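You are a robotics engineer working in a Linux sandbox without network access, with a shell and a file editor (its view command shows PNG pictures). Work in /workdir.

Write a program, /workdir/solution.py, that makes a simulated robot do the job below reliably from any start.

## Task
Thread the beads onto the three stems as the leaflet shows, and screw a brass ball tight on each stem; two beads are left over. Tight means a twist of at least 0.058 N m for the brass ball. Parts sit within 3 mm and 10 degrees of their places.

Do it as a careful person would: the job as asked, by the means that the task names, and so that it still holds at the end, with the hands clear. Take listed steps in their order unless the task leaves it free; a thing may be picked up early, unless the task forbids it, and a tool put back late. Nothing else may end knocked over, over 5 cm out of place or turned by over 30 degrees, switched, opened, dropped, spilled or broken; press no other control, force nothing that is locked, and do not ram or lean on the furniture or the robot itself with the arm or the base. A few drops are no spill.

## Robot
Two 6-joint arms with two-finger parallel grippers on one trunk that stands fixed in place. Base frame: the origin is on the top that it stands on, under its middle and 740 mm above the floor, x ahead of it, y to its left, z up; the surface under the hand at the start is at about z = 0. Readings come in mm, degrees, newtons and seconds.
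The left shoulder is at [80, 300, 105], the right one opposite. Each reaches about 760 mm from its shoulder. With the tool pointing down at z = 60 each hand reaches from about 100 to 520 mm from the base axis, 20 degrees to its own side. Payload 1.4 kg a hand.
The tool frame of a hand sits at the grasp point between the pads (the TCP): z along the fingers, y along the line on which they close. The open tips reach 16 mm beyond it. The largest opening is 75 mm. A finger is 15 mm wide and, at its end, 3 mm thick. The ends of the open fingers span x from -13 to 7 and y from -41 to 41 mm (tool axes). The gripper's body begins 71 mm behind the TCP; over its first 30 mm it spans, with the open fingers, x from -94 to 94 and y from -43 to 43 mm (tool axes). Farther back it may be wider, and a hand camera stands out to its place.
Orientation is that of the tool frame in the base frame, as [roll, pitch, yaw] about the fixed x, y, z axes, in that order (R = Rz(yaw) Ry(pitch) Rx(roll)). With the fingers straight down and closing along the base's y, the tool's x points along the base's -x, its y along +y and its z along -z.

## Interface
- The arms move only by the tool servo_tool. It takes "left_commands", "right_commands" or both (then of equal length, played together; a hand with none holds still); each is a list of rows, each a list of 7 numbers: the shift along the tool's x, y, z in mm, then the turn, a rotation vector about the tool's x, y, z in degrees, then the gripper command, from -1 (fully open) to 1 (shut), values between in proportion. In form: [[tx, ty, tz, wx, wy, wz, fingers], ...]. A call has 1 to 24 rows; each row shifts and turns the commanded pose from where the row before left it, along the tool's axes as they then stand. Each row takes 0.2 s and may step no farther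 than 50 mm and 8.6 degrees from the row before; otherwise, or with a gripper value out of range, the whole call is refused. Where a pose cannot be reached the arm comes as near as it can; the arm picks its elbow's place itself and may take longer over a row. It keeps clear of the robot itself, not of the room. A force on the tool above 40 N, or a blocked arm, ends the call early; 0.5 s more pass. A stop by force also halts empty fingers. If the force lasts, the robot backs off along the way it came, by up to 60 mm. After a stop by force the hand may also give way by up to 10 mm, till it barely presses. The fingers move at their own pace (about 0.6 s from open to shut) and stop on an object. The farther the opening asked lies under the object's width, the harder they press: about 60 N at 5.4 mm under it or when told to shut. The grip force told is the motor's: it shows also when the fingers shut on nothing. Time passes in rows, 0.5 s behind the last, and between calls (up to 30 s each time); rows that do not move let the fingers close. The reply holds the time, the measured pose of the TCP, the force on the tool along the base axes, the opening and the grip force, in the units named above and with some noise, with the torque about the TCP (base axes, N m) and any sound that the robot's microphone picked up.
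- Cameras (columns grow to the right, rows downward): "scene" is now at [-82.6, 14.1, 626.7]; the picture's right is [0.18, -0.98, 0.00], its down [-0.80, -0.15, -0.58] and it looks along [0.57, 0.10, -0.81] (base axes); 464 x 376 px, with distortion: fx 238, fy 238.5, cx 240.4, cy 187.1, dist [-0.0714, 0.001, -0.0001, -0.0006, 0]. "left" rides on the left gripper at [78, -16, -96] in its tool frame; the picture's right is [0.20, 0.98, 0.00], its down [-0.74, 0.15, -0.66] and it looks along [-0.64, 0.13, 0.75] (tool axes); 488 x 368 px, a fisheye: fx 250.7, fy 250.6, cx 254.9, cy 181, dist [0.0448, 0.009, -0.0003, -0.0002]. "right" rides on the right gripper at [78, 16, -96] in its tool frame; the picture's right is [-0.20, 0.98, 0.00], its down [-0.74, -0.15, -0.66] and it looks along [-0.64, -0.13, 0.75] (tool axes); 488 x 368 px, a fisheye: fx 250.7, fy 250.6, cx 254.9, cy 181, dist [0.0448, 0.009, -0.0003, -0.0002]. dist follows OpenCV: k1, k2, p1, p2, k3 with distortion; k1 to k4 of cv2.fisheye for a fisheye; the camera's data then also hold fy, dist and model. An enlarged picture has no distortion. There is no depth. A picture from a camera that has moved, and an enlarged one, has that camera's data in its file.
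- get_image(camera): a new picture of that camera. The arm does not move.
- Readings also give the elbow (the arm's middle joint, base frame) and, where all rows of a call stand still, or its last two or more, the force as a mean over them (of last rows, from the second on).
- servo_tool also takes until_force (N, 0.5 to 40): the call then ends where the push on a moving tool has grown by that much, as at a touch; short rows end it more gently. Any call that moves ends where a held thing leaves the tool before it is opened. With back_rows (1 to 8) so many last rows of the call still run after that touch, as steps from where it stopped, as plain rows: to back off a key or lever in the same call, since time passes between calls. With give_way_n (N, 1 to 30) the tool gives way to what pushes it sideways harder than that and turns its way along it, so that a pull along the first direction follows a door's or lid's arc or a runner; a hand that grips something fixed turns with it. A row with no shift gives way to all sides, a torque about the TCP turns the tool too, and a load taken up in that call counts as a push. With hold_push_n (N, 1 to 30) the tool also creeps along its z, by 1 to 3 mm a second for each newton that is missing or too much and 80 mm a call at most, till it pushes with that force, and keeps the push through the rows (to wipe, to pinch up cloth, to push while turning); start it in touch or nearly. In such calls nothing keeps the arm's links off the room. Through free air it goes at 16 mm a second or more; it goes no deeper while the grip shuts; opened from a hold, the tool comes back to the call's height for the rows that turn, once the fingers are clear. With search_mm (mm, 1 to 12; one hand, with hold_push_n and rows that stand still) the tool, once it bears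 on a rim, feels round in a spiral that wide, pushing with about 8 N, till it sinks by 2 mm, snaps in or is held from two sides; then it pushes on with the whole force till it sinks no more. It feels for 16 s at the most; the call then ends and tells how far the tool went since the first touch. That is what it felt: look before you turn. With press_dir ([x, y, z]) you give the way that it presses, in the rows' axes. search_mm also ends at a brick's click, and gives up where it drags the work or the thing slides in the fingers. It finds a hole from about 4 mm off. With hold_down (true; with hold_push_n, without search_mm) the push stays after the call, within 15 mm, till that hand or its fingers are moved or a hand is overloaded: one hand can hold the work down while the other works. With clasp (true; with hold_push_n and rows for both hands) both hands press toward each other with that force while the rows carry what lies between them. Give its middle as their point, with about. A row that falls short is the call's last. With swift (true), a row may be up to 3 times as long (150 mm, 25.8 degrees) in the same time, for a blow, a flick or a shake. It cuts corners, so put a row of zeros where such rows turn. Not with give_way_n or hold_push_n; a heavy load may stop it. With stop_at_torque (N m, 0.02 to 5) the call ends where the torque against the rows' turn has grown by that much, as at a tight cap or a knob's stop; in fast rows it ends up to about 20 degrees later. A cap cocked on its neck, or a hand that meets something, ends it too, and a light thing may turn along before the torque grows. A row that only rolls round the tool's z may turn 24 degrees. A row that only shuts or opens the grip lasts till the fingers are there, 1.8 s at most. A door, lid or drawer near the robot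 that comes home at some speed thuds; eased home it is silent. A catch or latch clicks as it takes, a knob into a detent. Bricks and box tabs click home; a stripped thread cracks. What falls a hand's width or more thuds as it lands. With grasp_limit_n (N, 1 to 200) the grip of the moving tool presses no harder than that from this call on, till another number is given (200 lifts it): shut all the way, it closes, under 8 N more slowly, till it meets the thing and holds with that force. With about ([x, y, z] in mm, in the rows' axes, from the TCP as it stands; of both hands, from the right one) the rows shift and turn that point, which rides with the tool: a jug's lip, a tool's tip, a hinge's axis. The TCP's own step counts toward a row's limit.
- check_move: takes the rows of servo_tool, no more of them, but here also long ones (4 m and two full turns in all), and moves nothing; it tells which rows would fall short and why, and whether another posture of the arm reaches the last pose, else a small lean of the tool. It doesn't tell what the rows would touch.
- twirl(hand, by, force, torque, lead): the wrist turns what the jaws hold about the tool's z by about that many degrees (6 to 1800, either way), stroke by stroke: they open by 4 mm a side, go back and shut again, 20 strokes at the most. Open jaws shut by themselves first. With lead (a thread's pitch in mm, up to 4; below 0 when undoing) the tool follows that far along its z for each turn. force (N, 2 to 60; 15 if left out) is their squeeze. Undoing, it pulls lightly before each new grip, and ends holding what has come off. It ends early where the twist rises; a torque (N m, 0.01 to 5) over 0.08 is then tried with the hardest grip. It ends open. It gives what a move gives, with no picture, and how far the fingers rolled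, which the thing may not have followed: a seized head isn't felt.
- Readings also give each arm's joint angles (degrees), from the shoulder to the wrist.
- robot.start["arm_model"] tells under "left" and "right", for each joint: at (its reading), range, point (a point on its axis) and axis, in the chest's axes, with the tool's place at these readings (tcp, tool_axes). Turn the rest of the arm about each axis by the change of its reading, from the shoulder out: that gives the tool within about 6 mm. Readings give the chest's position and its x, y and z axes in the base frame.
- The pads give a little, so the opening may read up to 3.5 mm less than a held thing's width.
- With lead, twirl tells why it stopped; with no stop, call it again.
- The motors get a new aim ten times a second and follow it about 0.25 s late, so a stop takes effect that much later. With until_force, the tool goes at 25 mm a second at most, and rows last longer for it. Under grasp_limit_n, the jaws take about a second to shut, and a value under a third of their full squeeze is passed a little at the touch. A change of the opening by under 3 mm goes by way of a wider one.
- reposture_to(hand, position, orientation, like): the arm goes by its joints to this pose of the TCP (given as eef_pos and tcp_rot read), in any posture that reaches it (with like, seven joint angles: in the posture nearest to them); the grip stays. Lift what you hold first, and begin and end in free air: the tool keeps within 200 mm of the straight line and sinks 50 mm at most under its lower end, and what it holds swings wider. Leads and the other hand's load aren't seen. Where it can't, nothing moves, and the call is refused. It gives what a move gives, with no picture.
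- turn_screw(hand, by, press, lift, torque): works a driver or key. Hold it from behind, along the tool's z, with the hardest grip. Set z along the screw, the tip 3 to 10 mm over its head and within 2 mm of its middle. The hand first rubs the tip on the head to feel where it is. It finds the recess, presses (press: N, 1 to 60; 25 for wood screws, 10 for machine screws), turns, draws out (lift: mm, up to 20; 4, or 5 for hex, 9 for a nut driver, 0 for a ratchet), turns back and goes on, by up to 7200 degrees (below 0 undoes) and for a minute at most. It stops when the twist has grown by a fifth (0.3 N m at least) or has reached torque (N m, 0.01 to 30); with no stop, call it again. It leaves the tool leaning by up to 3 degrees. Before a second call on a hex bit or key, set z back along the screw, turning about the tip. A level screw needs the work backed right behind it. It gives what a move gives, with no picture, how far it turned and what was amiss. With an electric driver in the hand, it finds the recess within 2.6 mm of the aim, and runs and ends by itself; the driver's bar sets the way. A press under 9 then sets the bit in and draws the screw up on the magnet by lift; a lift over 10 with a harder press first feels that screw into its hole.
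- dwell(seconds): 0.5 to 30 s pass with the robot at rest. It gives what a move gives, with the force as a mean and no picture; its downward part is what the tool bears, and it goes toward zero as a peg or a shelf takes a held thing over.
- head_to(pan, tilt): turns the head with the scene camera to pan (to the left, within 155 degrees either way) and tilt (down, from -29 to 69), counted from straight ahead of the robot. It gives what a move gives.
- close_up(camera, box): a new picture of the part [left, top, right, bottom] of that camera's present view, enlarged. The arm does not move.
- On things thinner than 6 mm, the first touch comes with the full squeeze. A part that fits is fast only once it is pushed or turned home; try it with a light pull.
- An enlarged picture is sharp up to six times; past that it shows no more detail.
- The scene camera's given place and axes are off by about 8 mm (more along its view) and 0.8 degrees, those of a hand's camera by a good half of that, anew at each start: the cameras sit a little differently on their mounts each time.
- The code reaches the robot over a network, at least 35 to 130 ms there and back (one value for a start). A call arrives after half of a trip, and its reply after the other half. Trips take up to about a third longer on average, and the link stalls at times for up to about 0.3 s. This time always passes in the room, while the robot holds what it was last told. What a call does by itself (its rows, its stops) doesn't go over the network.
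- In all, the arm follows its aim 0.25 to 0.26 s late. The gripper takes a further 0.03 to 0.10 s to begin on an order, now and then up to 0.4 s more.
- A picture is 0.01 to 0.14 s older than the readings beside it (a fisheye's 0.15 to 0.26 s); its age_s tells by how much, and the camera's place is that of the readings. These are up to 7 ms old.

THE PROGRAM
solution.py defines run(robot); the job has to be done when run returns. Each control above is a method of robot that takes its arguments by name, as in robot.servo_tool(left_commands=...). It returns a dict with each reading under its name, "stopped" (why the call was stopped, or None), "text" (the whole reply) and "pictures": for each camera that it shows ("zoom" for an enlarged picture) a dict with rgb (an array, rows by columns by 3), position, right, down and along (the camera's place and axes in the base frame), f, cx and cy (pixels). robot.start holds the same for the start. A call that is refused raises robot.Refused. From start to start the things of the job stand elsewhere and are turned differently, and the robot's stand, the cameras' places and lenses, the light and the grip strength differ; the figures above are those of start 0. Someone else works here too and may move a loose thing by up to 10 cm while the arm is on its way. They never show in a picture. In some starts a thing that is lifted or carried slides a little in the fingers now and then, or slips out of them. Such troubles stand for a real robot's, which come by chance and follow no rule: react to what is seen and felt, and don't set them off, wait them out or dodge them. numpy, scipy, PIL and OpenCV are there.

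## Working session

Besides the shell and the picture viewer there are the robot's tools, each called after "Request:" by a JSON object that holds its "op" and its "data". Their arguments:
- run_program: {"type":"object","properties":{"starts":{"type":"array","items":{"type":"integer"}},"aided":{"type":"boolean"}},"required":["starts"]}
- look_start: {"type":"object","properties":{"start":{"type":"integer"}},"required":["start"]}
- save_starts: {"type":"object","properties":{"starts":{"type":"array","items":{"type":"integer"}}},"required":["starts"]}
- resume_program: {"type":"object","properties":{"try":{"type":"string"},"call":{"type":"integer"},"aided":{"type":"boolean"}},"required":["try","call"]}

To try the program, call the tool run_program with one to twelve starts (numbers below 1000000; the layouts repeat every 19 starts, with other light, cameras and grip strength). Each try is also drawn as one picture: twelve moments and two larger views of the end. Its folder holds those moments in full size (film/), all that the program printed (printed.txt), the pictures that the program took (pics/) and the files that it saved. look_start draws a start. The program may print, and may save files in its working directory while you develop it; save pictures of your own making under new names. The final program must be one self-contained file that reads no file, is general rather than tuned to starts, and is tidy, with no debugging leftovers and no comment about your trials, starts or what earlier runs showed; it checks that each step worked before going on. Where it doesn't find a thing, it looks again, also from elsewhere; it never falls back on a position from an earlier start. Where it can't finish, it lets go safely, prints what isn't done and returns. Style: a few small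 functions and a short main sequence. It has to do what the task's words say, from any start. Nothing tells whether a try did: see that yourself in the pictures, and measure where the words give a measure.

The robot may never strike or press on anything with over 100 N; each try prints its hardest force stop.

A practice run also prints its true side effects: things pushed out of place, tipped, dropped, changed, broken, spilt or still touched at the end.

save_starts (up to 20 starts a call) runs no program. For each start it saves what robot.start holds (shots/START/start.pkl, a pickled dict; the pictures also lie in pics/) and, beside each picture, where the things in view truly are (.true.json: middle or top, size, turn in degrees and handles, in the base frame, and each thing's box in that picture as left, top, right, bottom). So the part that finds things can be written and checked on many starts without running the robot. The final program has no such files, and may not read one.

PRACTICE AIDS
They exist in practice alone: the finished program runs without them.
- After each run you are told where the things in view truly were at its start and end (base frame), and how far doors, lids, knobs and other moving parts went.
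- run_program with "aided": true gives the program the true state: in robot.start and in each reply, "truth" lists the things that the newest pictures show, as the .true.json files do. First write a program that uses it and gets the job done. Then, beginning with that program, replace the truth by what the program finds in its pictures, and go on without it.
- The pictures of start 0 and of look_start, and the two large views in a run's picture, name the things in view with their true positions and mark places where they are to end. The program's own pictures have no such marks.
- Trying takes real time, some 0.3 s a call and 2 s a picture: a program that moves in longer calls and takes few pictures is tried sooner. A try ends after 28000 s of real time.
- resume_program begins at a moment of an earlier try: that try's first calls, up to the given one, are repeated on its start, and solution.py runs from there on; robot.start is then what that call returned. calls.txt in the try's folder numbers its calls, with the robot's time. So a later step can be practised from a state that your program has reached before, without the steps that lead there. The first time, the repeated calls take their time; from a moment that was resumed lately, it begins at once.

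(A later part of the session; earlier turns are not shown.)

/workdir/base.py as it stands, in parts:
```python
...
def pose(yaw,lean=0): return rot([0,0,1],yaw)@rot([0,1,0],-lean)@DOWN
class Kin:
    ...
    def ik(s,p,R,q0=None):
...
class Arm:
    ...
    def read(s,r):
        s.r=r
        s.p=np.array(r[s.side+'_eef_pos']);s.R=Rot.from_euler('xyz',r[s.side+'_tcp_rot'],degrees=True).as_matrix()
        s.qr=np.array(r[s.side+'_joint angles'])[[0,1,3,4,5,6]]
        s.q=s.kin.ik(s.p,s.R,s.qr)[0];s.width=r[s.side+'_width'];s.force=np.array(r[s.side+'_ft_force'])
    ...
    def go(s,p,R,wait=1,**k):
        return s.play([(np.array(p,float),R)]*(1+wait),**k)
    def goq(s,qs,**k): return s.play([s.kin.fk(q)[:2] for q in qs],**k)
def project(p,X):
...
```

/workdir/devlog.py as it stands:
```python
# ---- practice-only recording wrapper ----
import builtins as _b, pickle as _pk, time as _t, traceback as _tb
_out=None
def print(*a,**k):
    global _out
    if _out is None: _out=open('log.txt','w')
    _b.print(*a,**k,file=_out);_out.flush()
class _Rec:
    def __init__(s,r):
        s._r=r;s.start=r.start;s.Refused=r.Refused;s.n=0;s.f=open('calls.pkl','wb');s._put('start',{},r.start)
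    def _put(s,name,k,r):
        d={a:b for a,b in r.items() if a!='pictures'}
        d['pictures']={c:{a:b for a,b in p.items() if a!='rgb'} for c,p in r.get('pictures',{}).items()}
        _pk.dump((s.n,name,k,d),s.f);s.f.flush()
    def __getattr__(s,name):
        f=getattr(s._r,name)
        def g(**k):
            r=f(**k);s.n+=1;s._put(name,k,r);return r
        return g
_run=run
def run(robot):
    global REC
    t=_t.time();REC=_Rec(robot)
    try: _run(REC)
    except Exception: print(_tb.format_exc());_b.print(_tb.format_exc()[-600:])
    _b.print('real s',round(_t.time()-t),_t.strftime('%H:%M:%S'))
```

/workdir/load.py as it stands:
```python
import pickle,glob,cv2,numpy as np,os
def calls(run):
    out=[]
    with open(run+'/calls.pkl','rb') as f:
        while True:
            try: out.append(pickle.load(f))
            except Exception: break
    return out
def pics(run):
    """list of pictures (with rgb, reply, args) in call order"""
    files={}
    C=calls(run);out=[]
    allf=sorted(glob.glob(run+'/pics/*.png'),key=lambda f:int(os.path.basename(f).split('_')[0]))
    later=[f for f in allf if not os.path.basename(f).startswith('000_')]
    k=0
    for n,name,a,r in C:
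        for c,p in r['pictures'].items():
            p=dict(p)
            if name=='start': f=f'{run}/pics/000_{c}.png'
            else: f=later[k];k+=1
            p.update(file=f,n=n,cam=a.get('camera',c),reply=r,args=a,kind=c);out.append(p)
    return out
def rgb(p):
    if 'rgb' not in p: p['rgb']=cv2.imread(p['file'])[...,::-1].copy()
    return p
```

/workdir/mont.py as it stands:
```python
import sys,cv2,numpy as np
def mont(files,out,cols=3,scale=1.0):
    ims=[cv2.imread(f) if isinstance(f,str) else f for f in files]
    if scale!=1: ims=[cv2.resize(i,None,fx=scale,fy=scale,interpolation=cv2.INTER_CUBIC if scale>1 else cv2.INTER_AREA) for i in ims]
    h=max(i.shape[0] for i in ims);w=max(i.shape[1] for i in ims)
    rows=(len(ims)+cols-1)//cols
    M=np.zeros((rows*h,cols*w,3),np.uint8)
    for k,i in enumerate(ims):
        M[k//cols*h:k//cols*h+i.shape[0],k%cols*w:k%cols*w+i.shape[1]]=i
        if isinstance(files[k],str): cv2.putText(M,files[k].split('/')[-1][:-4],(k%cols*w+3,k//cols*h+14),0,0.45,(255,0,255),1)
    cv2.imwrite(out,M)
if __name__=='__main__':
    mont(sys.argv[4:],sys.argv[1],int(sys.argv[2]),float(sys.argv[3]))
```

View /workdir/v/a.png

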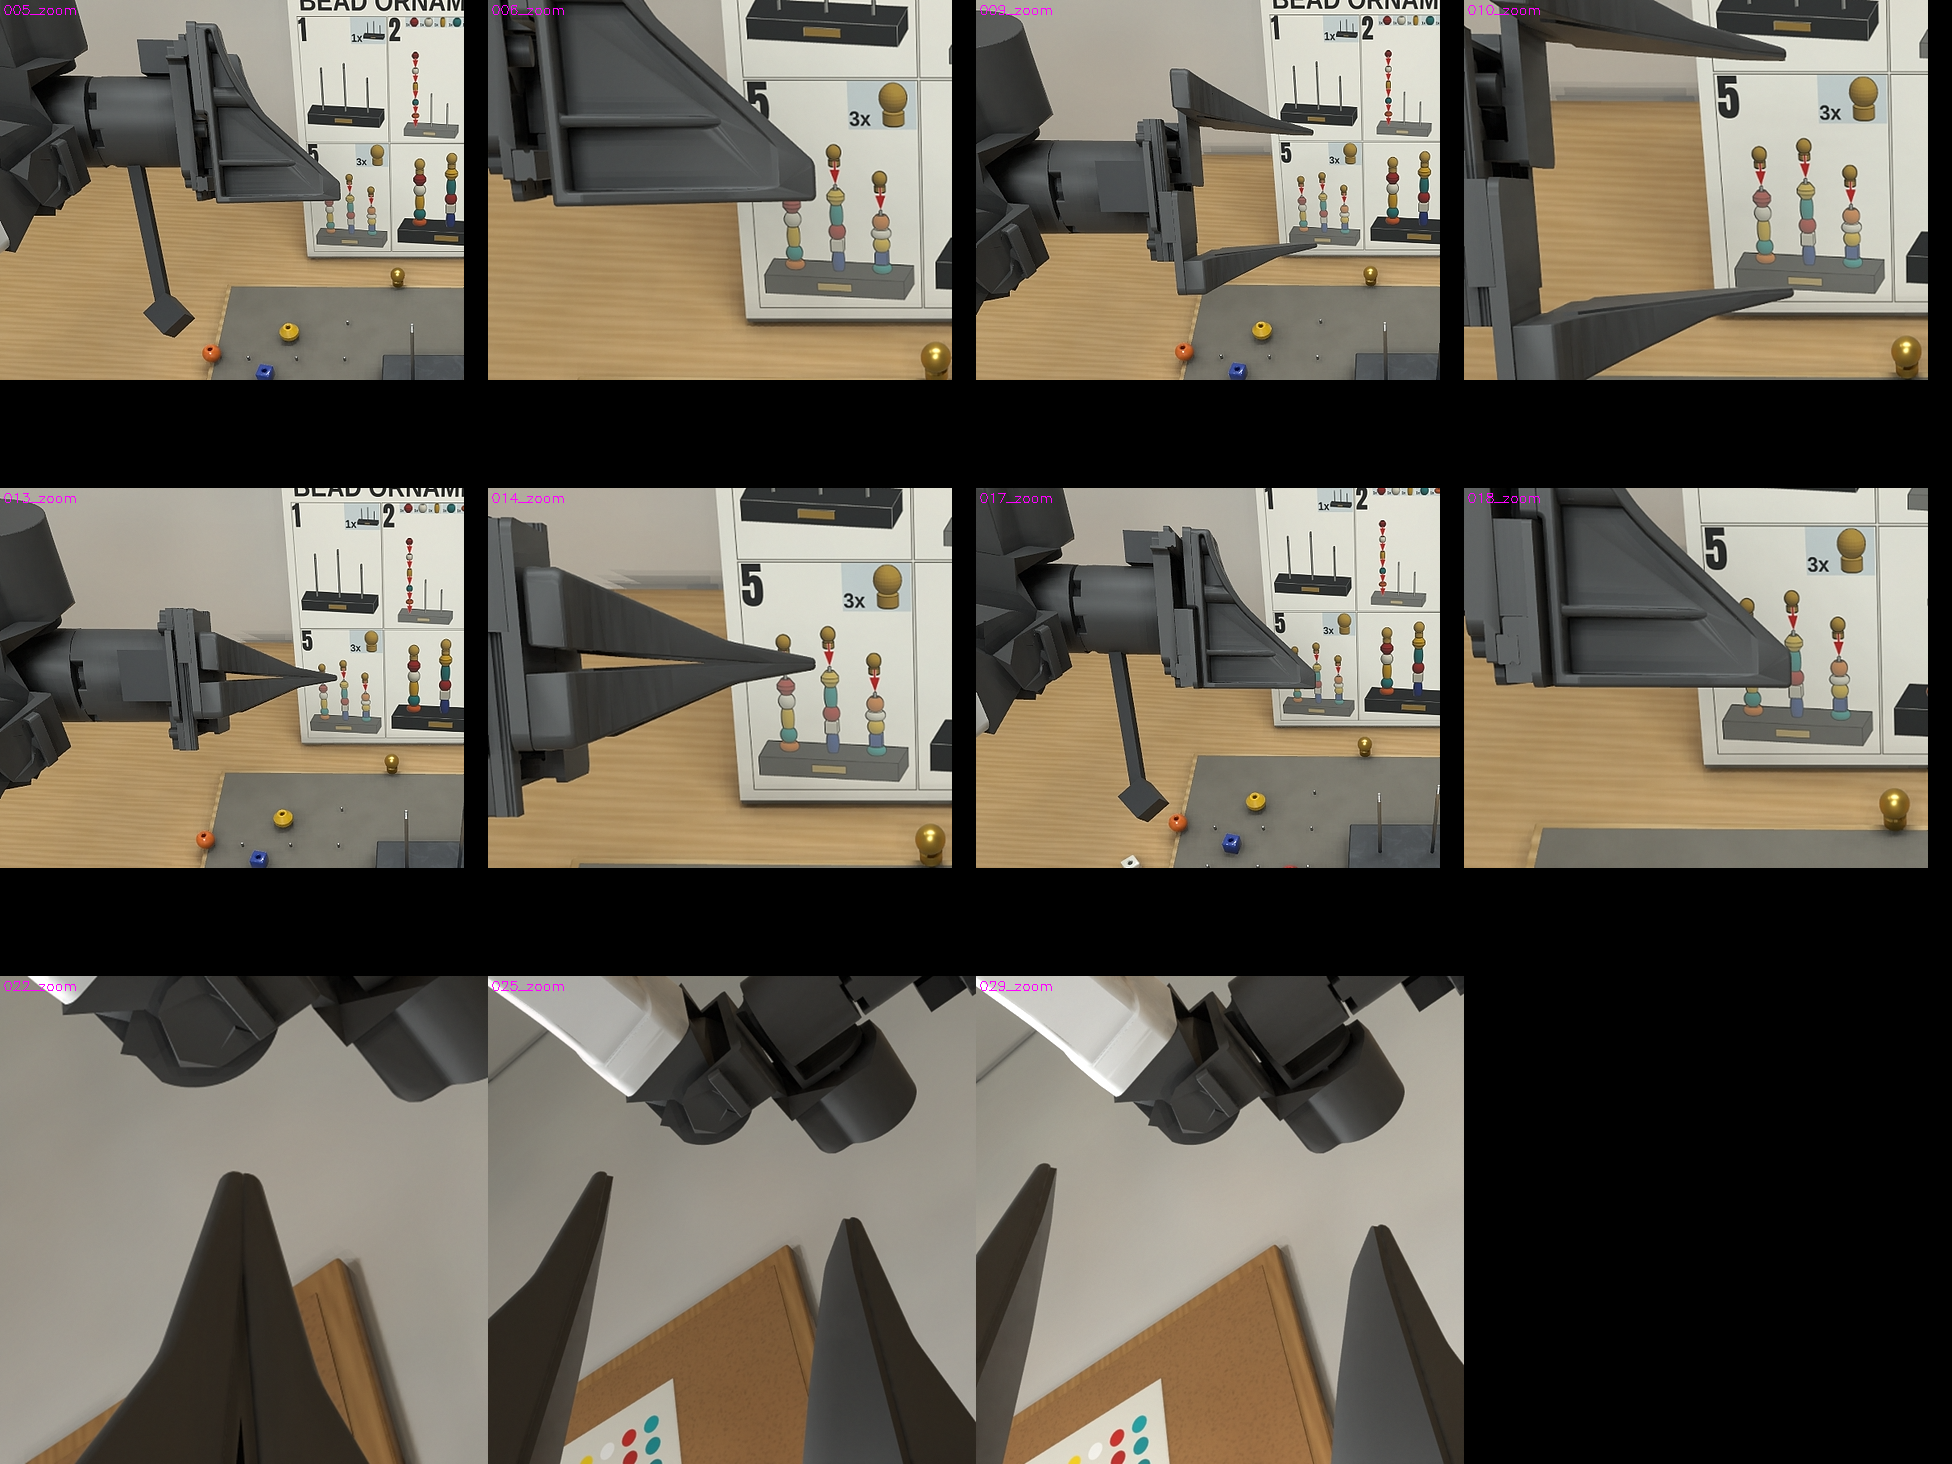

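View /workdir/v/b.png

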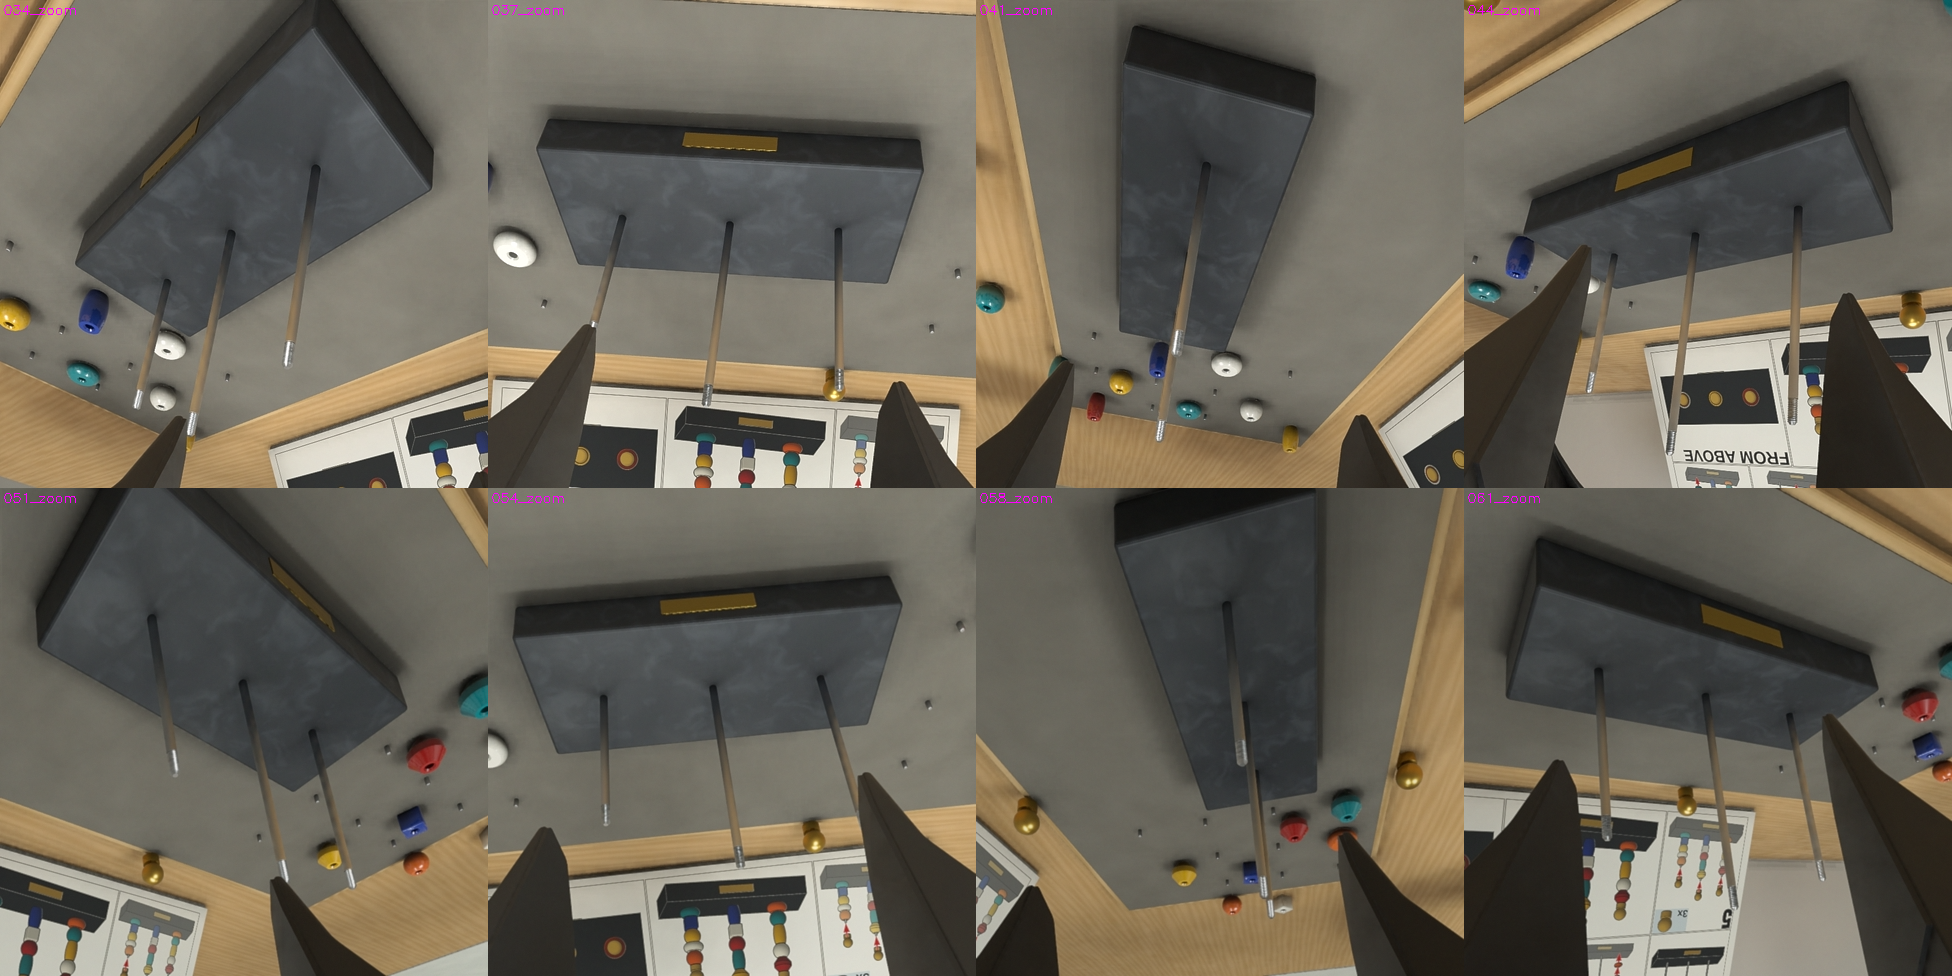

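```bash
cd /workdir; cat > fitbase0.py <<'E'
from load import *
from base import project,Rot
from mont import mont
from scipy.optimize import least_squares
np.set_printoptions(precision=2,suppress=True,linewidth=200)
P=[rgb(p) for p in pics('runs/008_start19') if p['kind']=='zoom'][11:]
# hand-picked: top corners (near-left(+y), near-right, far-right, far-left), feet (L,M,R), tips (L,M,R), bottom corners
pts=[
{'t0':(314,29),'t1':(76,264),'t2':(192,336),'t3':(432,190),'f0':(316,168),'f1':(231,233),'f2':(167,282),'s0':(288,366),'s1':(191,437),'s2':(137,408),'b3':(433,152),'b1':(82,236)},
{'t0':(923,170),'t1':(537,148),'t2':(578,264),'t3':(887,283),'f0':(838,231),'f1':(730,225),'f2':(623,217),'s0':(839,391),'s1':(707,405),'b0':(920,140),'b1':(549,120)},
{'t0':(1124,62),'t1':(1119,331),'t2':(1226,351),'t3':(1314,114),'f0':(1207,166),'s0':(1177,352),'s1':(1160,440),'b0':(1135,26),'b3':(1315,75)},
{'t0':(1847,129),'t1':(1524,232),'t2':(1616,288),'t3':(1892,231),'f0':(1798,209),'f1':(1695,235),'f2':(1614,256),'s0':(1793,425),'s1':(1670,455),'s2':(1590,392),'b0':(1847,81),'b3':(1888,190)},
{'t0':(407,709),'t2':(37,646),'t3':(294,792),'f0':(313,732),'f1':(243,682),'f2':(152,618),'s0':(352,888),'s2':(175,776),'b2':(37,607)},
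{'t0':(902,603),'t1':(514,637),'t2':(556,753),'t3':(867,724),'f0':(821,678),'f1':(713,688),'f2':(604,698),'s1':(741,867),'s2':(606,825),'b0':(888,576),'b1':(517,607)},
{'t1':(1117,546),'t2':(1207,810),'t3':(1316,794),'f2':(1227,605),'s2':(1242,764),'s0':(1271,916)},
{'t0':(1877,689),'t1':(1536,584),'t2':(1507,696),'t3':(1793,750),'f0':(1790,715),'f1':(1706,697),'f2':(1599,671),'s0':(1822,880),'s1':(1734,908),'s2':(1607,840),'b1':(1540,537)},
]
pts[6]={'t2':(1117,546),'t3':(1207,810),'t0':(1316,794),'f2':(1227,605),'s2':(1242,764),'s0':(1271,916)}
def geom(g):
    w,l,h,s,a,c=g[:6];b=146
    G={}
    for i,(x,y) in enumerate(((-1,1),(-1,-1),(1,-1),(1,1))):
        G[f't{i}']=[x*w,y*l,12+h];G[f'b{i}']=[x*w,y*l,12]
    for i,(y,z) in enumerate(((s,a),(0,b),(-s,c))):
        G[f'f{i}']=[g[6],y,12+h];G[f's{i}']=[g[6],y,z]
    return {k:np.array(v)+[315,-45,0] for k,v in G.items()}
def moved(p,d):
    R=Rot.from_rotvec(d[3:],degrees=True).as_matrix();q=dict(p)
    q['position']=p['position']+d[:3]
    for k in('right','down','along'):q[k]=R@p[k]
    return q
def res(x):
    G=geom(x[:7]);r=[]
    for i,p in enumerate(P):
        q=moved(p,x[7+6*i:13+6*i])
        for k,u in pts[i].items(): r+=list(project(q,G[k])-(np.array(u)-[i%4*488,i//4*488]))
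    return np.array(r)
s=least_squares(res,np.r_[40,90,20,55,134,117,0,np.zeros(48)],loss='soft_l1')
print(s.x[:7],np.abs(s.fun).max(),s.fun.std());print(s.x[7:].reshape(-1,6))
for p in P: print(p['rgb'].shape,p['f'],p['cx'],p['cy'])
E
python3 fitbase0.py
```

```text
[ 37.16  90.46  22.85  56.82 132.97 116.34   0.5 ] 3.2828177326055084 0.9948104430820822
[[-5.12  3.11  0.02  0.49 -0.37  0.17]
 [-9.   -1.52 -1.8   0.52 -0.4   0.13]
 [-1.    1.83  2.38  0.94 -0.14 -0.01]
 [-5.93  3.   -4.83  0.5  -0.93 -0.06]
 [-6.97  3.09  5.36  1.26 -1.45 -0.99]
 [-4.4   5.26  7.32  1.97 -0.61 -0.71]
 [-9.32  0.59  8.39  0.53 -1.37 -0.82]
 [-6.76  5.4   5.89  1.44 -0.84 -0.67]]
(488, 488, 3) 530.5 340.3 505.4
(488, 488, 3) 546.5 265.6 416.6
(488, 488, 3) 516.9 247.4 448.0
(488, 488, 3) 462.2 260.9 322.7
(488, 488, 3) 518.8 138.3 504.8
(488, 488, 3) 546.5 231.2 406.8
(488, 488, 3) 534.0 226.4 463.9
(488, 488, 3) 461.1 241.0 329.0
```

```bash
cd /workdir; cat >> base.py <<'E'
def jgo(A,p,R,wait=2):
    q1,e=A.kin.ik(np.array(p,float),R,A.q)
    q0=A.kin.ik(A.cp,A.cR,A.q)[0]
    n=int(np.abs(q1-q0).max()/6)+1
    A.goq([q0+(q1-q0)*(i+1)/n for i in range(n)]+[q1]*wait)
def handcam(robot,A):
    s=robot.start;p=dict(s['pictures'][A.side]);R0=Rot.from_euler('xyz',s[A.side+'_tcp_rot'],degrees=True).as_matrix()
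    D=A.R@R0.T
    p['position']=A.p+D@(p['position']-s[A.side+'_eef_pos'])
    for k in('right','down','along'):p[k]=D@p[k]
    return p
def frame(robot,cam,p,X,pad=5):
    c=project(p,X);h,w=p['rgb'].shape[:2]
    lo=np.maximum(c.min(0)-pad,0);hi=np.minimum(c.max(0)+pad,[w,h])
    return robot.close_up(camera=cam,box=[int(v) for v in (*lo,*hi)])
E
cat base.py > solution.py; cat >> solution.py <<'E'
def run(robot):
    L=Arm(robot,'left');R=Arm(robot,'right')
    T={t['name']:t for t in robot.start['truth']}
    robot.head_to(pan=0,tilt=-20);robot.get_image(camera='scene')
    rng=np.random.default_rng(0)
    for A,s in ((L,1),(R,-1)):
        jgo(A,[60+270*.5,s*(300+270*.87),220],pose(s*60,20))
        robot.get_image(camera=A.side)
    B=None
    for A,s in ((L,1),(R,-1)):
        jgo(A,[300,s*300,220],pose(0,30))
        if B is None:
            jgo(A,[260,60,230],pose(-40,30))
            for t in robot.get_image(camera='left')['truth']:
                if 'base' in t['name']: B=np.array(t['centre']);print(t)
            if B is None:
                jgo(A,[330,0,230],pose(-40,45))
                for t in robot.get_image(camera='left')['truth']:
                    if 'base' in t['name']: B=np.array(t['centre']);print(t)
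        B[2]=0
        X=[B+[a,b,z] for a,b,z in [(a,b,z) for a in (-45,45) for b in (-100,100) for z in (12,32)]+[(0,b,150) for b in (-60,0,60)]]
        n=0
        while n<14:
            az=rng.uniform(-30,120)*s;d=rng.uniform(20,200);z=rng.uniform(60,220) if d>150 else rng.uniform(185,230)
            P=B+[-d*np.cos(np.radians(az)),d*np.sin(np.radians(az)),z]
            Rr=pose(-az+rng.uniform(-20,20),rng.uniform(5,40))
            q,e=A.kin.ik(P,Rr)
            if e>1 or (q<A.kin.range[:,0]+4).any() or (q>A.kin.range[:,1]-4).any() or np.hypot(P[0]-60,P[1]-s*300)<200 or P[0]<150: continue
            q2,e=A.kin.ik(np.r_[P[:2],max(P[2],200)],Rr)
            if e>1 or q2[3]>87: continue
            n+=1
            jgo(A,np.r_[P[:2],max(P[2],200)],Rr)
            if P[2]<200: A.go(P,Rr,2)
            frame(robot,A.side,handcam(robot,A),X,15)
            if P[2]<200: A.go(np.r_[P[:2],200],Rr,0)
        jgo(A,[300,s*300,220],pose(0,30))
E
cat devlog.py >> solution.py
```

```text
(no output)
```

Request:
{"op": "run_program", "data": {"starts": [19,21,24,25], "aided": true}}

```text
start 19: the program ran to its end; ended at 110 s after 90 calls; force stops 0; side effects: none; picture: runs/009_start19/film.png
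truly, at the start (base frame, mm): orange disc bead middle [255.0, 145.0, 18.0], turned -90.0 degrees; teal round bead middle [179.0, -167.0, 9.0], turned 103.0 degrees; yellow barrel bead middle [449.0, -285.0, 25.0], turned 148.0 degrees; white round bead middle [398.0, -245.0, 21.0], turned -123.0 degrees; red double-cone bead middle [294.0, 108.0, 22.0], turned -169.0 degrees; blue barrel bead middle [308.0, -180.0, 25.0], turned -90.0 degrees; white cube bead middle [312.0, 286.0, 8.0], turned 131.0 degrees; red round bead middle [231.0, 204.0, 21.0], turned -177.0 degrees; teal barrel bead middle [225.0, -233.0, 25.0], turned 24.0 degrees; yellow double-cone bead middle [394.0, 156.0, 22.0], turned 9.0 degrees; teal disc bead middle [343.0, -275.0, 18.0], turned -115.0 degrees; blue cube bead middle [335.0, 176.0, 20.0], turned -101.0 degrees; yellow round bead middle [278.0, -237.0, 21.0], turned 23.0 degrees; white disc bead middle [361.0, -180.0, 18.0], turned -90.0 degrees; orange round bead middle [363.0, 241.0, 21.0], turned -86.0 degrees; brass ball middle [188.0, -47.0, 13.0], turned 0.0 degrees
truly, at the end (base frame, mm): teal round bead middle [179.0, -167.0, 9.0], turned 103.0 degrees; yellow barrel bead middle [449.0, -285.0, 25.0], turned 148.0 degrees; white round bead middle [398.0, -245.0, 21.0], turned -123.0 degrees; red double-cone bead middle [294.0, 108.0, 22.0], turned -169.0 degrees; blue barrel bead middle [308.0, -180.0, 25.0], turned -90.0 degrees; teal barrel bead middle [225.0, -233.0, 25.0], turned 24.0 degrees; yellow double-cone bead middle [394.0, 156.0, 22.0], turned 9.0 degrees; teal disc bead middle [343.0, -275.0, 18.0], turned -115.0 degrees; blue cube bead middle [335.0, 176.0, 20.0], turned -101.0 degrees; yellow round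 bead middle [278.0, -237.0, 21.0], turned 23.0 degrees; white disc bead middle [361.0, -180.0, 18.0], turned -90.0 degrees; orange round bead middle [363.0, 241.0, 21.0], turned -86.0 degrees; brass ball middle [479.0, 32.0, 25.0], turned -119.0 degrees; red barrel bead middle [255.0, -290.0, 25.0], turned -90.0 degrees; teal double-cone bead middle [255.0, 90.0, 22.0], turned -90.0 degrees; three-stem base middle [315.0, -45.0, 79.0], turned -90.0 degrees
real s 137 05:58:43

start 21: the program ran to its end; ended at 129 s after 95 calls; force stops 0; side effects: none; picture: runs/009_start21/film.png
truly, at the start (base frame, mm): orange disc bead middle [108.0, 131.0, 6.0], turned -117.0 degrees; teal round bead middle [260.0, -151.0, 21.0], turned 11.0 degrees; yellow barrel bead middle [468.0, -220.0, 25.0], turned 4.0 degrees; white round bead middle [430.0, -171.0, 21.0], turned 89.0 degrees; red double-cone bead middle [308.0, 140.0, 22.0], turned -90.0 degrees; blue barrel bead middle [308.0, -130.0, 25.0], turned -90.0 degrees; white cube bead middle [295.0, 318.0, 8.0], turned 126.0 degrees; red round bead middle [234.0, 335.0, 9.0], turned 114.0 degrees; teal barrel bead middle [255.0, -185.0, 25.0], turned -90.0 degrees; yellow double-cone bead middle [361.0, 195.0, 22.0], turned -90.0 degrees; teal disc bead middle [321.0, -244.0, 18.0], turned 101.0 degrees; blue cube bead middle [281.0, 222.0, 20.0], turned 146.0 degrees; yellow round bead middle [308.0, -185.0, 21.0], turned -90.0 degrees; white disc bead middle [403.0, -80.0, 18.0], turned -171.0 degrees; orange round bead middle [340.0, 253.0, 21.0], turned 36.0 degrees; brass ball middle [381.0, 80.0, 25.0], turned -104.0 degrees
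truly, at the end (base frame, mm): teal round bead middle [273.0, -124.0, 21.0], turned 8.0 degrees; yellow barrel bead middle [468.0, -220.0, 25.0], turned 3.0 degrees; white round bead middle [430.0, -171.0, 21.0], turned 89.0 degrees; red double-cone bead middle [308.0, 140.0, 22.0], turned -90.0 degrees; blue barrel bead middle [308.0, -130.0, 25.0], turned -90.0 degrees; teal barrel bead middle [255.0, -185.0, 25.0], turned -90.0 degrees; yellow double-cone bead middle [361.0, 195.0, 22.0], turned -90.0 degrees; teal disc bead middle [321.0, -244.0, 18.0], turned 101.0 degrees; yellow round bead middle [308.0, -185.0, 21.0], turned -90.0 degrees; white disc bead middle [403.0, -80.0, 18.0], turned -171.0 degrees; brass ball middle [381.0, 80.0, 25.0], turned -104.0 degrees; brass ball middle [488.0, -47.0, 13.0], turned -42.0 degrees; red barrel bead middle [255.0, -240.0, 25.0], turned -90.0 degrees; teal double-cone bead middle [255.0, 140.0, 22.0], turned -90.0 degrees; three-stem base middle [315.0, 5.0, 79.0], turned -90.0 degrees; bead threading board middle [350.0, 5.0, 9.0], turned -90.0 degrees
real s 158 05:59:05

start 24: the program ran to its end; ended at 114 s after 88 calls; force stops 0; side effects: none; picture: runs/009_start24/film.png
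truly, at the start (base frame, mm): orange disc bead middle [180.0, 201.0, 18.0], turned 87.0 degrees; teal round bead middle [183.0, -147.0, 21.0], turned -6.0 degrees; yellow barrel bead middle [329.0, -287.0, 25.0], turned 38.0 degrees; white round bead middle [311.0, -235.0, 21.0], turned -90.0 degrees; red double-cone bead middle [235.0, 134.0, 22.0], turned 92.0 degrees; blue barrel bead middle [258.0, -180.0, 25.0], turned -90.0 degrees; white cube bead middle [236.0, 266.0, 8.0], turned 153.0 degrees; red round bead middle [119.0, 230.0, 9.0], turned 118.0 degrees; teal barrel bead middle [111.0, -234.0, 13.0], turned -61.0 degrees; yellow double-cone bead middle [313.0, 224.0, 22.0], turned 118.0 degrees; teal disc bead middle [261.0, -308.0, 18.0], turned -78.0 degrees; blue cube bead middle [266.0, 173.0, 20.0], turned 27.0 degrees; yellow round bead middle [271.0, -216.0, 21.0], turned 92.0 degrees; white disc bead middle [311.0, -180.0, 18.0], turned -90.0 degrees; orange round bead middle [293.0, 296.0, 9.0], turned 162.0 degrees; brass ball middle [418.0, 6.0, 25.0], turned 18.0 degrees
truly, at the end (base frame, mm): teal round bead middle [183.0, -147.0, 21.0], turned -6.0 degrees; yellow barrel bead middle [329.0, -287.0, 25.0], turned 38.0 degrees; white round bead middle [311.0, -235.0, 21.0], turned -90.0 degrees; red double-cone bead middle [235.0, 134.0, 22.0], turned 92.0 degrees; blue barrel bead middle [258.0, -180.0, 25.0], turned -90.0 degrees; yellow double-cone bead middle [313.0, 224.0, 22.0], turned 118.0 degrees; teal disc bead middle [261.0, -308.0, 18.0], turned -78.0 degrees; blue cube bead middle [266.0, 173.0, 20.0], turned 27.0 degrees; yellow round bead middle [271.0, -216.0, 21.0], turned 92.0 degrees; white disc bead middle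 [311.0, -180.0, 18.0], turned -90.0 degrees; brass ball middle [418.0, 6.0, 25.0], turned 18.0 degrees; brass ball middle [418.0, 57.0, 25.0], turned 59.0 degrees; brass ball middle [395.0, 142.0, 25.0], turned 52.0 degrees; red barrel bead middle [205.0, -290.0, 25.0], turned -90.0 degrees; teal double-cone bead middle [205.0, 90.0, 22.0], turned -90.0 degrees; three-stem base middle [265.0, -45.0, 79.0], turned -90.0 degrees
real s 144 05:58:50

start 25: the program ran to its end; ended at 129 s after 94 calls; force stops 0; side effects: none; picture: runs/009_start25/film.png
truly, at the start (base frame, mm): orange disc bead middle [109.0, 144.0, 6.0], turned -52.0 degrees; teal round bead middle [254.0, -98.0, 21.0], turned -52.0 degrees; yellow barrel bead middle [392.0, -195.0, 25.0], turned -36.0 degrees; white round bead middle [352.0, -154.0, 21.0], turned -57.0 degrees; red double-cone bead middle [330.0, 193.0, 22.0], turned 28.0 degrees; blue barrel bead middle [308.0, -80.0, 25.0], turned -90.0 degrees; white cube bead middle [317.0, 327.0, 20.0], turned 63.0 degrees; red round bead middle [241.0, 292.0, 21.0], turned -162.0 degrees; teal barrel bead middle [190.0, -165.0, 13.0], turned -167.0 degrees; yellow double-cone bead middle [361.0, 245.0, 22.0], turned -90.0 degrees; teal disc bead middle [293.0, -253.0, 6.0], turned 80.0 degrees; blue cube bead middle [308.0, 245.0, 20.0], turned -90.0 degrees; yellow round bead middle [308.0, -135.0, 21.0], turned -90.0 degrees; white disc bead middle [361.0, -80.0, 18.0], turned -90.0 degrees; orange round bead middle [393.0, 332.0, 21.0], turned 141.0 degrees; brass ball middle [212.0, 81.0, 13.0], turned 93.0 degrees
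truly, at the end (base frame, mm): teal round bead middle [254.0, -98.0, 21.0], turned -52.0 degrees; yellow barrel bead middle [392.0, -195.0, 25.0], turned -36.0 degrees; white round bead middle [352.0, -154.0, 21.0], turned -57.0 degrees; red double-cone bead middle [330.0, 193.0, 22.0], turned 28.0 degrees; blue barrel bead middle [308.0, -80.0, 25.0], turned -90.0 degrees; teal barrel bead middle [190.0, -165.0, 13.0], turned -167.0 degrees; yellow double-cone bead middle [361.0, 245.0, 22.0], turned -90.0 degrees; teal disc bead middle [293.0, -253.0, 6.0], turned 80.0 degrees; blue cube bead middle [308.0, 245.0, 20.0], turned -90.0 degrees; yellow round bead middle [308.0, -135.0, 21.0], turned -90.0 degrees; white disc bead middle [361.0, -80.0, 18.0], turned -90.0 degrees; brass ball middle [212.0, 81.0, 13.0], turned 93.0 degrees; brass ball middle [383.0, 60.0, 25.0], turned 133.0 degrees; brass ball middle [457.0, -167.0, 25.0], turned -35.0 degrees; red barrel bead middle [255.0, -190.0, 25.0], turned -90.0 degrees; three-stem base middle [315.0, 55.0, 79.0], turned -90.0 degrees
real s 153 05:59:00
```

```bash
cd /workdir; tail -n 3 runs/009*/log.txt
```

```text
==> runs/009_start19/log.txt <==
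{'name': 'three-stem base', 'centre': [315.0, -45.0, 79.0], 'size': [180.0, 75.0, 134.0], 'yaw': -90.0, 'tilt': 0, 'foot_top_z': [12.0, 146.0]}

==> runs/009_start21/log.txt <==
{'name': 'three-stem base', 'centre': [315.0, 5.0, 79.0], 'size': [180.0, 75.0, 134.0], 'yaw': -90.0, 'tilt': 0, 'foot_top_z': [12.0, 146.0]}

==> runs/009_start24/log.txt <==
{'name': 'three-stem base', 'centre': [265.0, -45.0, 79.0], 'size': [180.0, 75.0, 134.0], 'yaw': -90.0, 'tilt': 0, 'foot_top_z': [12.0, 146.0]}

==> runs/009_start25/log.txt <==
{'name': 'three-stem base', 'centre': [315.0, 55.0, 79.0], 'size': [180.0, 75.0, 134.0], 'yaw': -90.0, 'tilt': 0, 'foot_top_z': [12.0, 146.0]}
```

```bash
cd /workdir; cat > fitbase1.py <<'E'
from load import *
from base import project,Rot
from mont import mont
from scipy.optimize import least_squares
from scipy.ndimage import map_coordinates
import sys,time
np.set_printoptions(precision=2,suppress=True,linewidth=200)
UP=np.array([0,0,1.])
def unit(v): return v/np.linalg.norm(v,axis=-1,keepdims=True)
def moved(p,d,c=None):
    R=Rot.from_rotvec(d[3:],degrees=True).as_matrix();q=dict(p)
    q['position']=p['position']+d[:3]
    for k in('right','down','along'):q[k]=R@p[k]
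    return q
G0=np.array([37.5,90,23,57,133,146,116.5,22,4.5,23,38.0,2.0,0.0])
def model(eye,g=G0):
    """points, tangents, half widths, kind (0 silhouette,1 plate,2 stem,3 tip); eye relative to the base's middle on the table"""
    w,l,h,s,a,b,c,pw,ph,pz,px,r,bev=g
    half=np.array([w,l,h/2]);mid=np.array([0,0,12+h/2]);X=[];T=[];K=[]
    e=eye-mid
    for k in range(3):
        i,j=(k+1)%3,(k+2)%3
        for si in(-1,1):
            for sj in(-1,1):
                fi,fj=si*e[i]>[37.5,90,11.5][i],sj*e[j]>[37.5,90,11.5][j]
                if fi==fj: continue
                n=[18,40,4][k]
                P=np.zeros((n,3));P[:,i]=si*half[i];P[:,j]=sj*half[j];P[:,k]=np.linspace(-1,1,n)*([37.5,90,11.5][k]-3)
                t=np.eye(3)[k];out=np.zeros(3);out[i]=si;out[j]=sj
                nn=np.cross(t,P[0]-e)
                if nn@out<0:t=-t;nn=-nn
                P=P-unit(nn)*bev*(np.abs(unit(nn)).sum()-1)*(P[0,2]>0 or k==2)
                X+=list(P+mid);T+=[t]*n;K+=[0]*n
    if e[0]<-60:
        for sz in(-1,1):
            for y in np.linspace(-19,19,10): X.append([-px,y,pz+sz*ph]);T.append([0,sz,0]);K.append(1)
            for z in(-2,0,2): X.append([-px,sz*pw,pz+z]);T.append([0,0,-sz]);K.append(1)
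    for y,z,z0 in((s,a,133),(0,b,146),(-s,c,116)):
        for t in np.linspace(42,z0-3,24): X.append([0,y,t]);T.append(UP);K.append(2)
    return np.array(X,float),np.array(T,float),np.array(K)
def normals(p,X,T):
    u=project(p,X);n=unit(np.cross(T,X-p['position']))
    d=project(p,X+0.1*n)-u;t=unit(project(p,X+0.1*T)-u)
    m=np.c_[-t[:,1],t[:,0]];s=(m*d).sum(1)
    return u,m*np.sign(s)[:,None],np.abs(s)*10
def prep(p):
    f=np.log(p['rgb'].astype(np.float32)+12)
    return cv2.GaussianBlur(f,(0,0),0.8)
def profiles(img,u,n,ts,spread=(-2,0,2)):
    t=np.c_[-n[:,1],n[:,0]];out=0
    for s in spread:
        m=(u[:,None]+n[:,None]*ts[...,None]+s*t[:,None]).astype(np.float32)
        out=out+cv2.remap(img,m[...,0],m[...,1],cv2.INTER_LINEAR,borderMode=cv2.BORDER_REPLICATE)
    return out/len(spread)
def response(img,u,n,sc,K,ts):
    def g(off): 
        t=ts[None]+off[:,None]
        return profiles(img,u,n,t+0.75)-profiles(img,u,n,t-0.75)
    r=np.where(K==2,2.0*sc,0);a=g(r);b=g(-r)
    S=np.where((K==0)[:,None],np.maximum(a.mean(-1),0),np.where((K==1)[:,None],np.maximum(-(a[...,0]-a[...,2]*.5),0),np.sqrt(np.linalg.norm(a,axis=-1)*np.linalg.norm(b,axis=-1))))
    return S
def fingers(p,r,side):
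    R=Rot.from_euler('xyz',r[side+'_tcp_rot'],degrees=True).as_matrix();w=r[side+'_width']/2
    M=np.zeros(p['rgb'].shape[:2],np.uint8)
    for s in(-1,1):
        X=np.array([[x,s*y,z] for x,z,y0,y1 in((13,22,w-6,w+9),(-12,22,w-6,w+9),(13,-40,w-4,w+26),(-64,-40,w-4,w+26)) for y in(y0,y1)])@R.T+r[side+'_eef_pos']
        cv2.fillConvexPoly(M,cv2.convexHull(project(p,X).astype(np.int32)),1)
    return M
def visible(M,u):
    h,w=M.shape;i=np.round(u).astype(int)
    ok=(i[:,0]>3)&(i[:,0]<w-4)&(i[:,1]>3)&(i[:,1]<h-4)
    ok[ok]=M[i[ok,1],i[ok,0]]==0
    return ok
def fit(p,B,M,coarse=True,g=G0):
    img=prep(p);d=np.zeros(6)
    if coarse:
        X,T,K=model(p['position']-B,g);X=X+B
        L=cv2.GaussianBlur(img.mean(-1),(0,0),2.5);gx,gy=cv2.Sobel(L,cv2.CV_32F,1,0)/8,cv2.Sobel(L,cv2.CV_32F,0,1)/8
        m=np.hypot(gx,gy)+0.02;gx=gx/m*(1-M);gy=gy/m*(1-M)
        best=[];R=int(0.14*p['f'])
        gx,gy=[np.pad(a,R+200) for a in(gx,gy)]
        ax=unit(B-p['position'])
        for a in range(-6,7,2):
            q=moved(p,np.r_[0,0,0,ax*a]);u,n,sc=normals(q,X[K==0],T[K==0]);S=0
            for (x,y),(nx,ny) in zip(np.round(u).astype(int)+200,n):
                if 0<=x<gx.shape[1]-2*R-1 and 0<=y<gx.shape[0]-2*R-1:
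                    S=S+np.maximum(gx[y:y+2*R+1:2,x:x+2*R+1:2]*nx+gy[y:y+2*R+1:2,x:x+2*R+1:2]*ny,0)
            i=np.unravel_index(S.argmax(),S.shape);best.append((S.max(),u+[2*i[1]-R,2*i[0]-R]))
        u=max(best,key=lambda b:b[0])[1]
        d=least_squares(lambda d:np.r_[(project(moved(p,d),X[K==0])-u).ravel(),d[:3]*2],d).x
    for reach in(12,7,4,2.5,2.5):
        q=moved(p,d);X,T,K=model(q['position']-B,g);X=X+B
        u,n,sc=normals(q,X,T);ts=np.arange(-reach,reach+.01,.25)
        S=response(img,u,n,sc,K,ts);i=S.argmax(1);s=S.max(1)
        ok=visible(M,u)&(i>0)&(i<len(ts)-1);w=ok*np.minimum(s/0.08,1)
        U=u+n*ts[i][:,None]
        f=lambda d:np.r_[((project(moved(p,d),X)-U)*n).sum(1)*w,d[:3]*0.03]
        sol=least_squares(f,d,loss='cauchy',f_scale=reach/5);d=sol.x
    e=((project(moved(p,d),X)-U)*n).sum(1)
    return d,dict(X=X,T=T,K=K,U=U,n=n,w=w,e=e,eye=q['position']-B,ok=visible(M,u))
if __name__=='__main__':
    out={}
    for run in sorted(glob.glob('runs/009*')):
        P=[rgb(p) for p in pics(run) if p['kind']=='zoom'];V=[]
        B=np.array(eval(open(run+'/log.txt').readline())['centre']);B[2]=0
        for p in P:
            M=fingers(p,p['reply'],p['cam']);t=time.time()
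            d,m=fit(p,B,M)
            good=(np.abs(m['e'])<1)&(m['w']>0.3)
            if '19' in run: print(p['cam'],d,round(good.sum()/m['ok'].sum(),2),round(time.time()-t,2))
            im=p['rgb'][...,::-1].copy();im[M>0]//=2
            for u,gd,ok in zip(project(moved(p,d),m['X']),good,m['ok']):
                if ok: cv2.circle(im,tuple(np.round(u).astype(int)),1,(0,255,0) if gd else (0,0,255),-1)
            V.append(im);q=dict(p);q.pop('rgb');out.setdefault(run,[]).append((q,d,m,B))
        mont(V,f'v/base{run[-2:]}.png',7,0.55)
    pickle.dump(out,open('basefits.pkl','wb'))
E
python3 fitbase1.py
```

```text
Traceback (most recent call last):
  File "/workdir/fitbase1.py", line 107, in <module>
    M=fingers(p,p['reply'],p['cam']);t=time.time()
  File "/workdir/fitbase1.py", line 63, in fingers
    R=Rot.from_euler('xyz',r[side+'_tcp_rot'],degrees=True).as_matrix();w=r[side+'_width']/2
                           ~^^^^^^^^^^^^^^^^^
KeyError: 'left_tcp_rot'
```

View /workdir/v/base21.png

```text
The path /workdir/v/base21.png does not exist. Please provide a valid path.
```

```bash
cd /workdir; python3 - <<'E'
s=open('load.py').read()
s=s.replace("    k=0\n    for n,name,a,r in C:\n","    k=0;last={}\n    for n,name,a,r in C:\n        last={**last,**r};r=last\n")
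open('load.py','w').write(s)
E
python3 fitbase1.py
```

```text
left [-5.56  3.88 10.28  1.91  0.23  0.63] 0.74 0.08
left [-2.23  2.46 -0.34  0.54 -0.33  0.07] 0.83 0.06
left [-3.74  2.67 -2.36  0.21 -0.63 -0.07] 0.83 0.06
left [-11.5    3.74  -8.37  -0.17  -1.97  -0.2 ] 0.85 0.06
left [-5.05  3.7   1.99  0.62  0.1  -0.01] 1.0 0.06
left [-3.53  0.88 -0.37  0.58 -0.53  0.08] 0.74 0.07
left [ -2.4    2.8  -25.35  -2.37  -2.5   -0.72] 0.49 0.07
left [ 0.79  3.16  1.69  0.91  0.12 -0.  ] 0.88 0.06
left [-0.27 -0.31  1.67  1.05 -0.42  0.22] 0.97 0.06
left [-2.74  2.83 -0.98  0.74 -0.37 -0.25] 0.82 0.07
left [ -3.07  -2.24 -16.91   1.24  -1.98   0.33] 0.49 0.07
left [-4.11  5.49 -3.8   0.27 -0.68 -0.49] 0.75 0.06
left [-8.5   2.39 -4.65  0.43 -0.78 -0.1 ] 0.85 0.07
left [-5.1   2.29 -1.07  0.55 -0.72 -0.05] 0.86 0.06
right [-10.8    5.49   8.17   1.69  -0.73  -0.76] 0.78 0.1
right [-11.85   3.21  -1.75   2.59  -2.35  -0.29] 0.84 0.07
right [ 6.41 -7.32 -6.12 -0.71  1.36 -1.88] 0.41 0.07
right [-8.65  6.1   2.51  1.82 -2.02 -0.66] 0.85 0.06
right [ -2.92 -15.2  -14.29   5.9   -0.48   0.51] 0.54 0.07
right [-8.69  4.09  2.15  1.53 -1.29 -0.82] 0.85 0.06
right [-9.79  1.55  5.89  1.42 -1.43 -0.5 ] 0.86 0.07
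right [-9.14  3.    5.52  1.76 -1.62 -0.16] 0.78 0.07
right [-12.38   1.79  -1.65   2.57  -2.3   -0.33] 0.76 0.07
right [-10.4    1.13   0.35   2.32  -1.76  -0.16] 0.79 0.07
right [-9.06  4.1   0.61  2.23 -2.2  -0.58] 0.83 0.06
right [-13.52   6.13  21.98  -0.28   0.03  -1.82] 0.63 0.07
right [-9.15  3.55  4.8   1.95 -1.56 -0.4 ] 0.77 0.07
right [-10.16   3.35   3.25   1.97  -1.62  -0.83] 0.77 0.07
```

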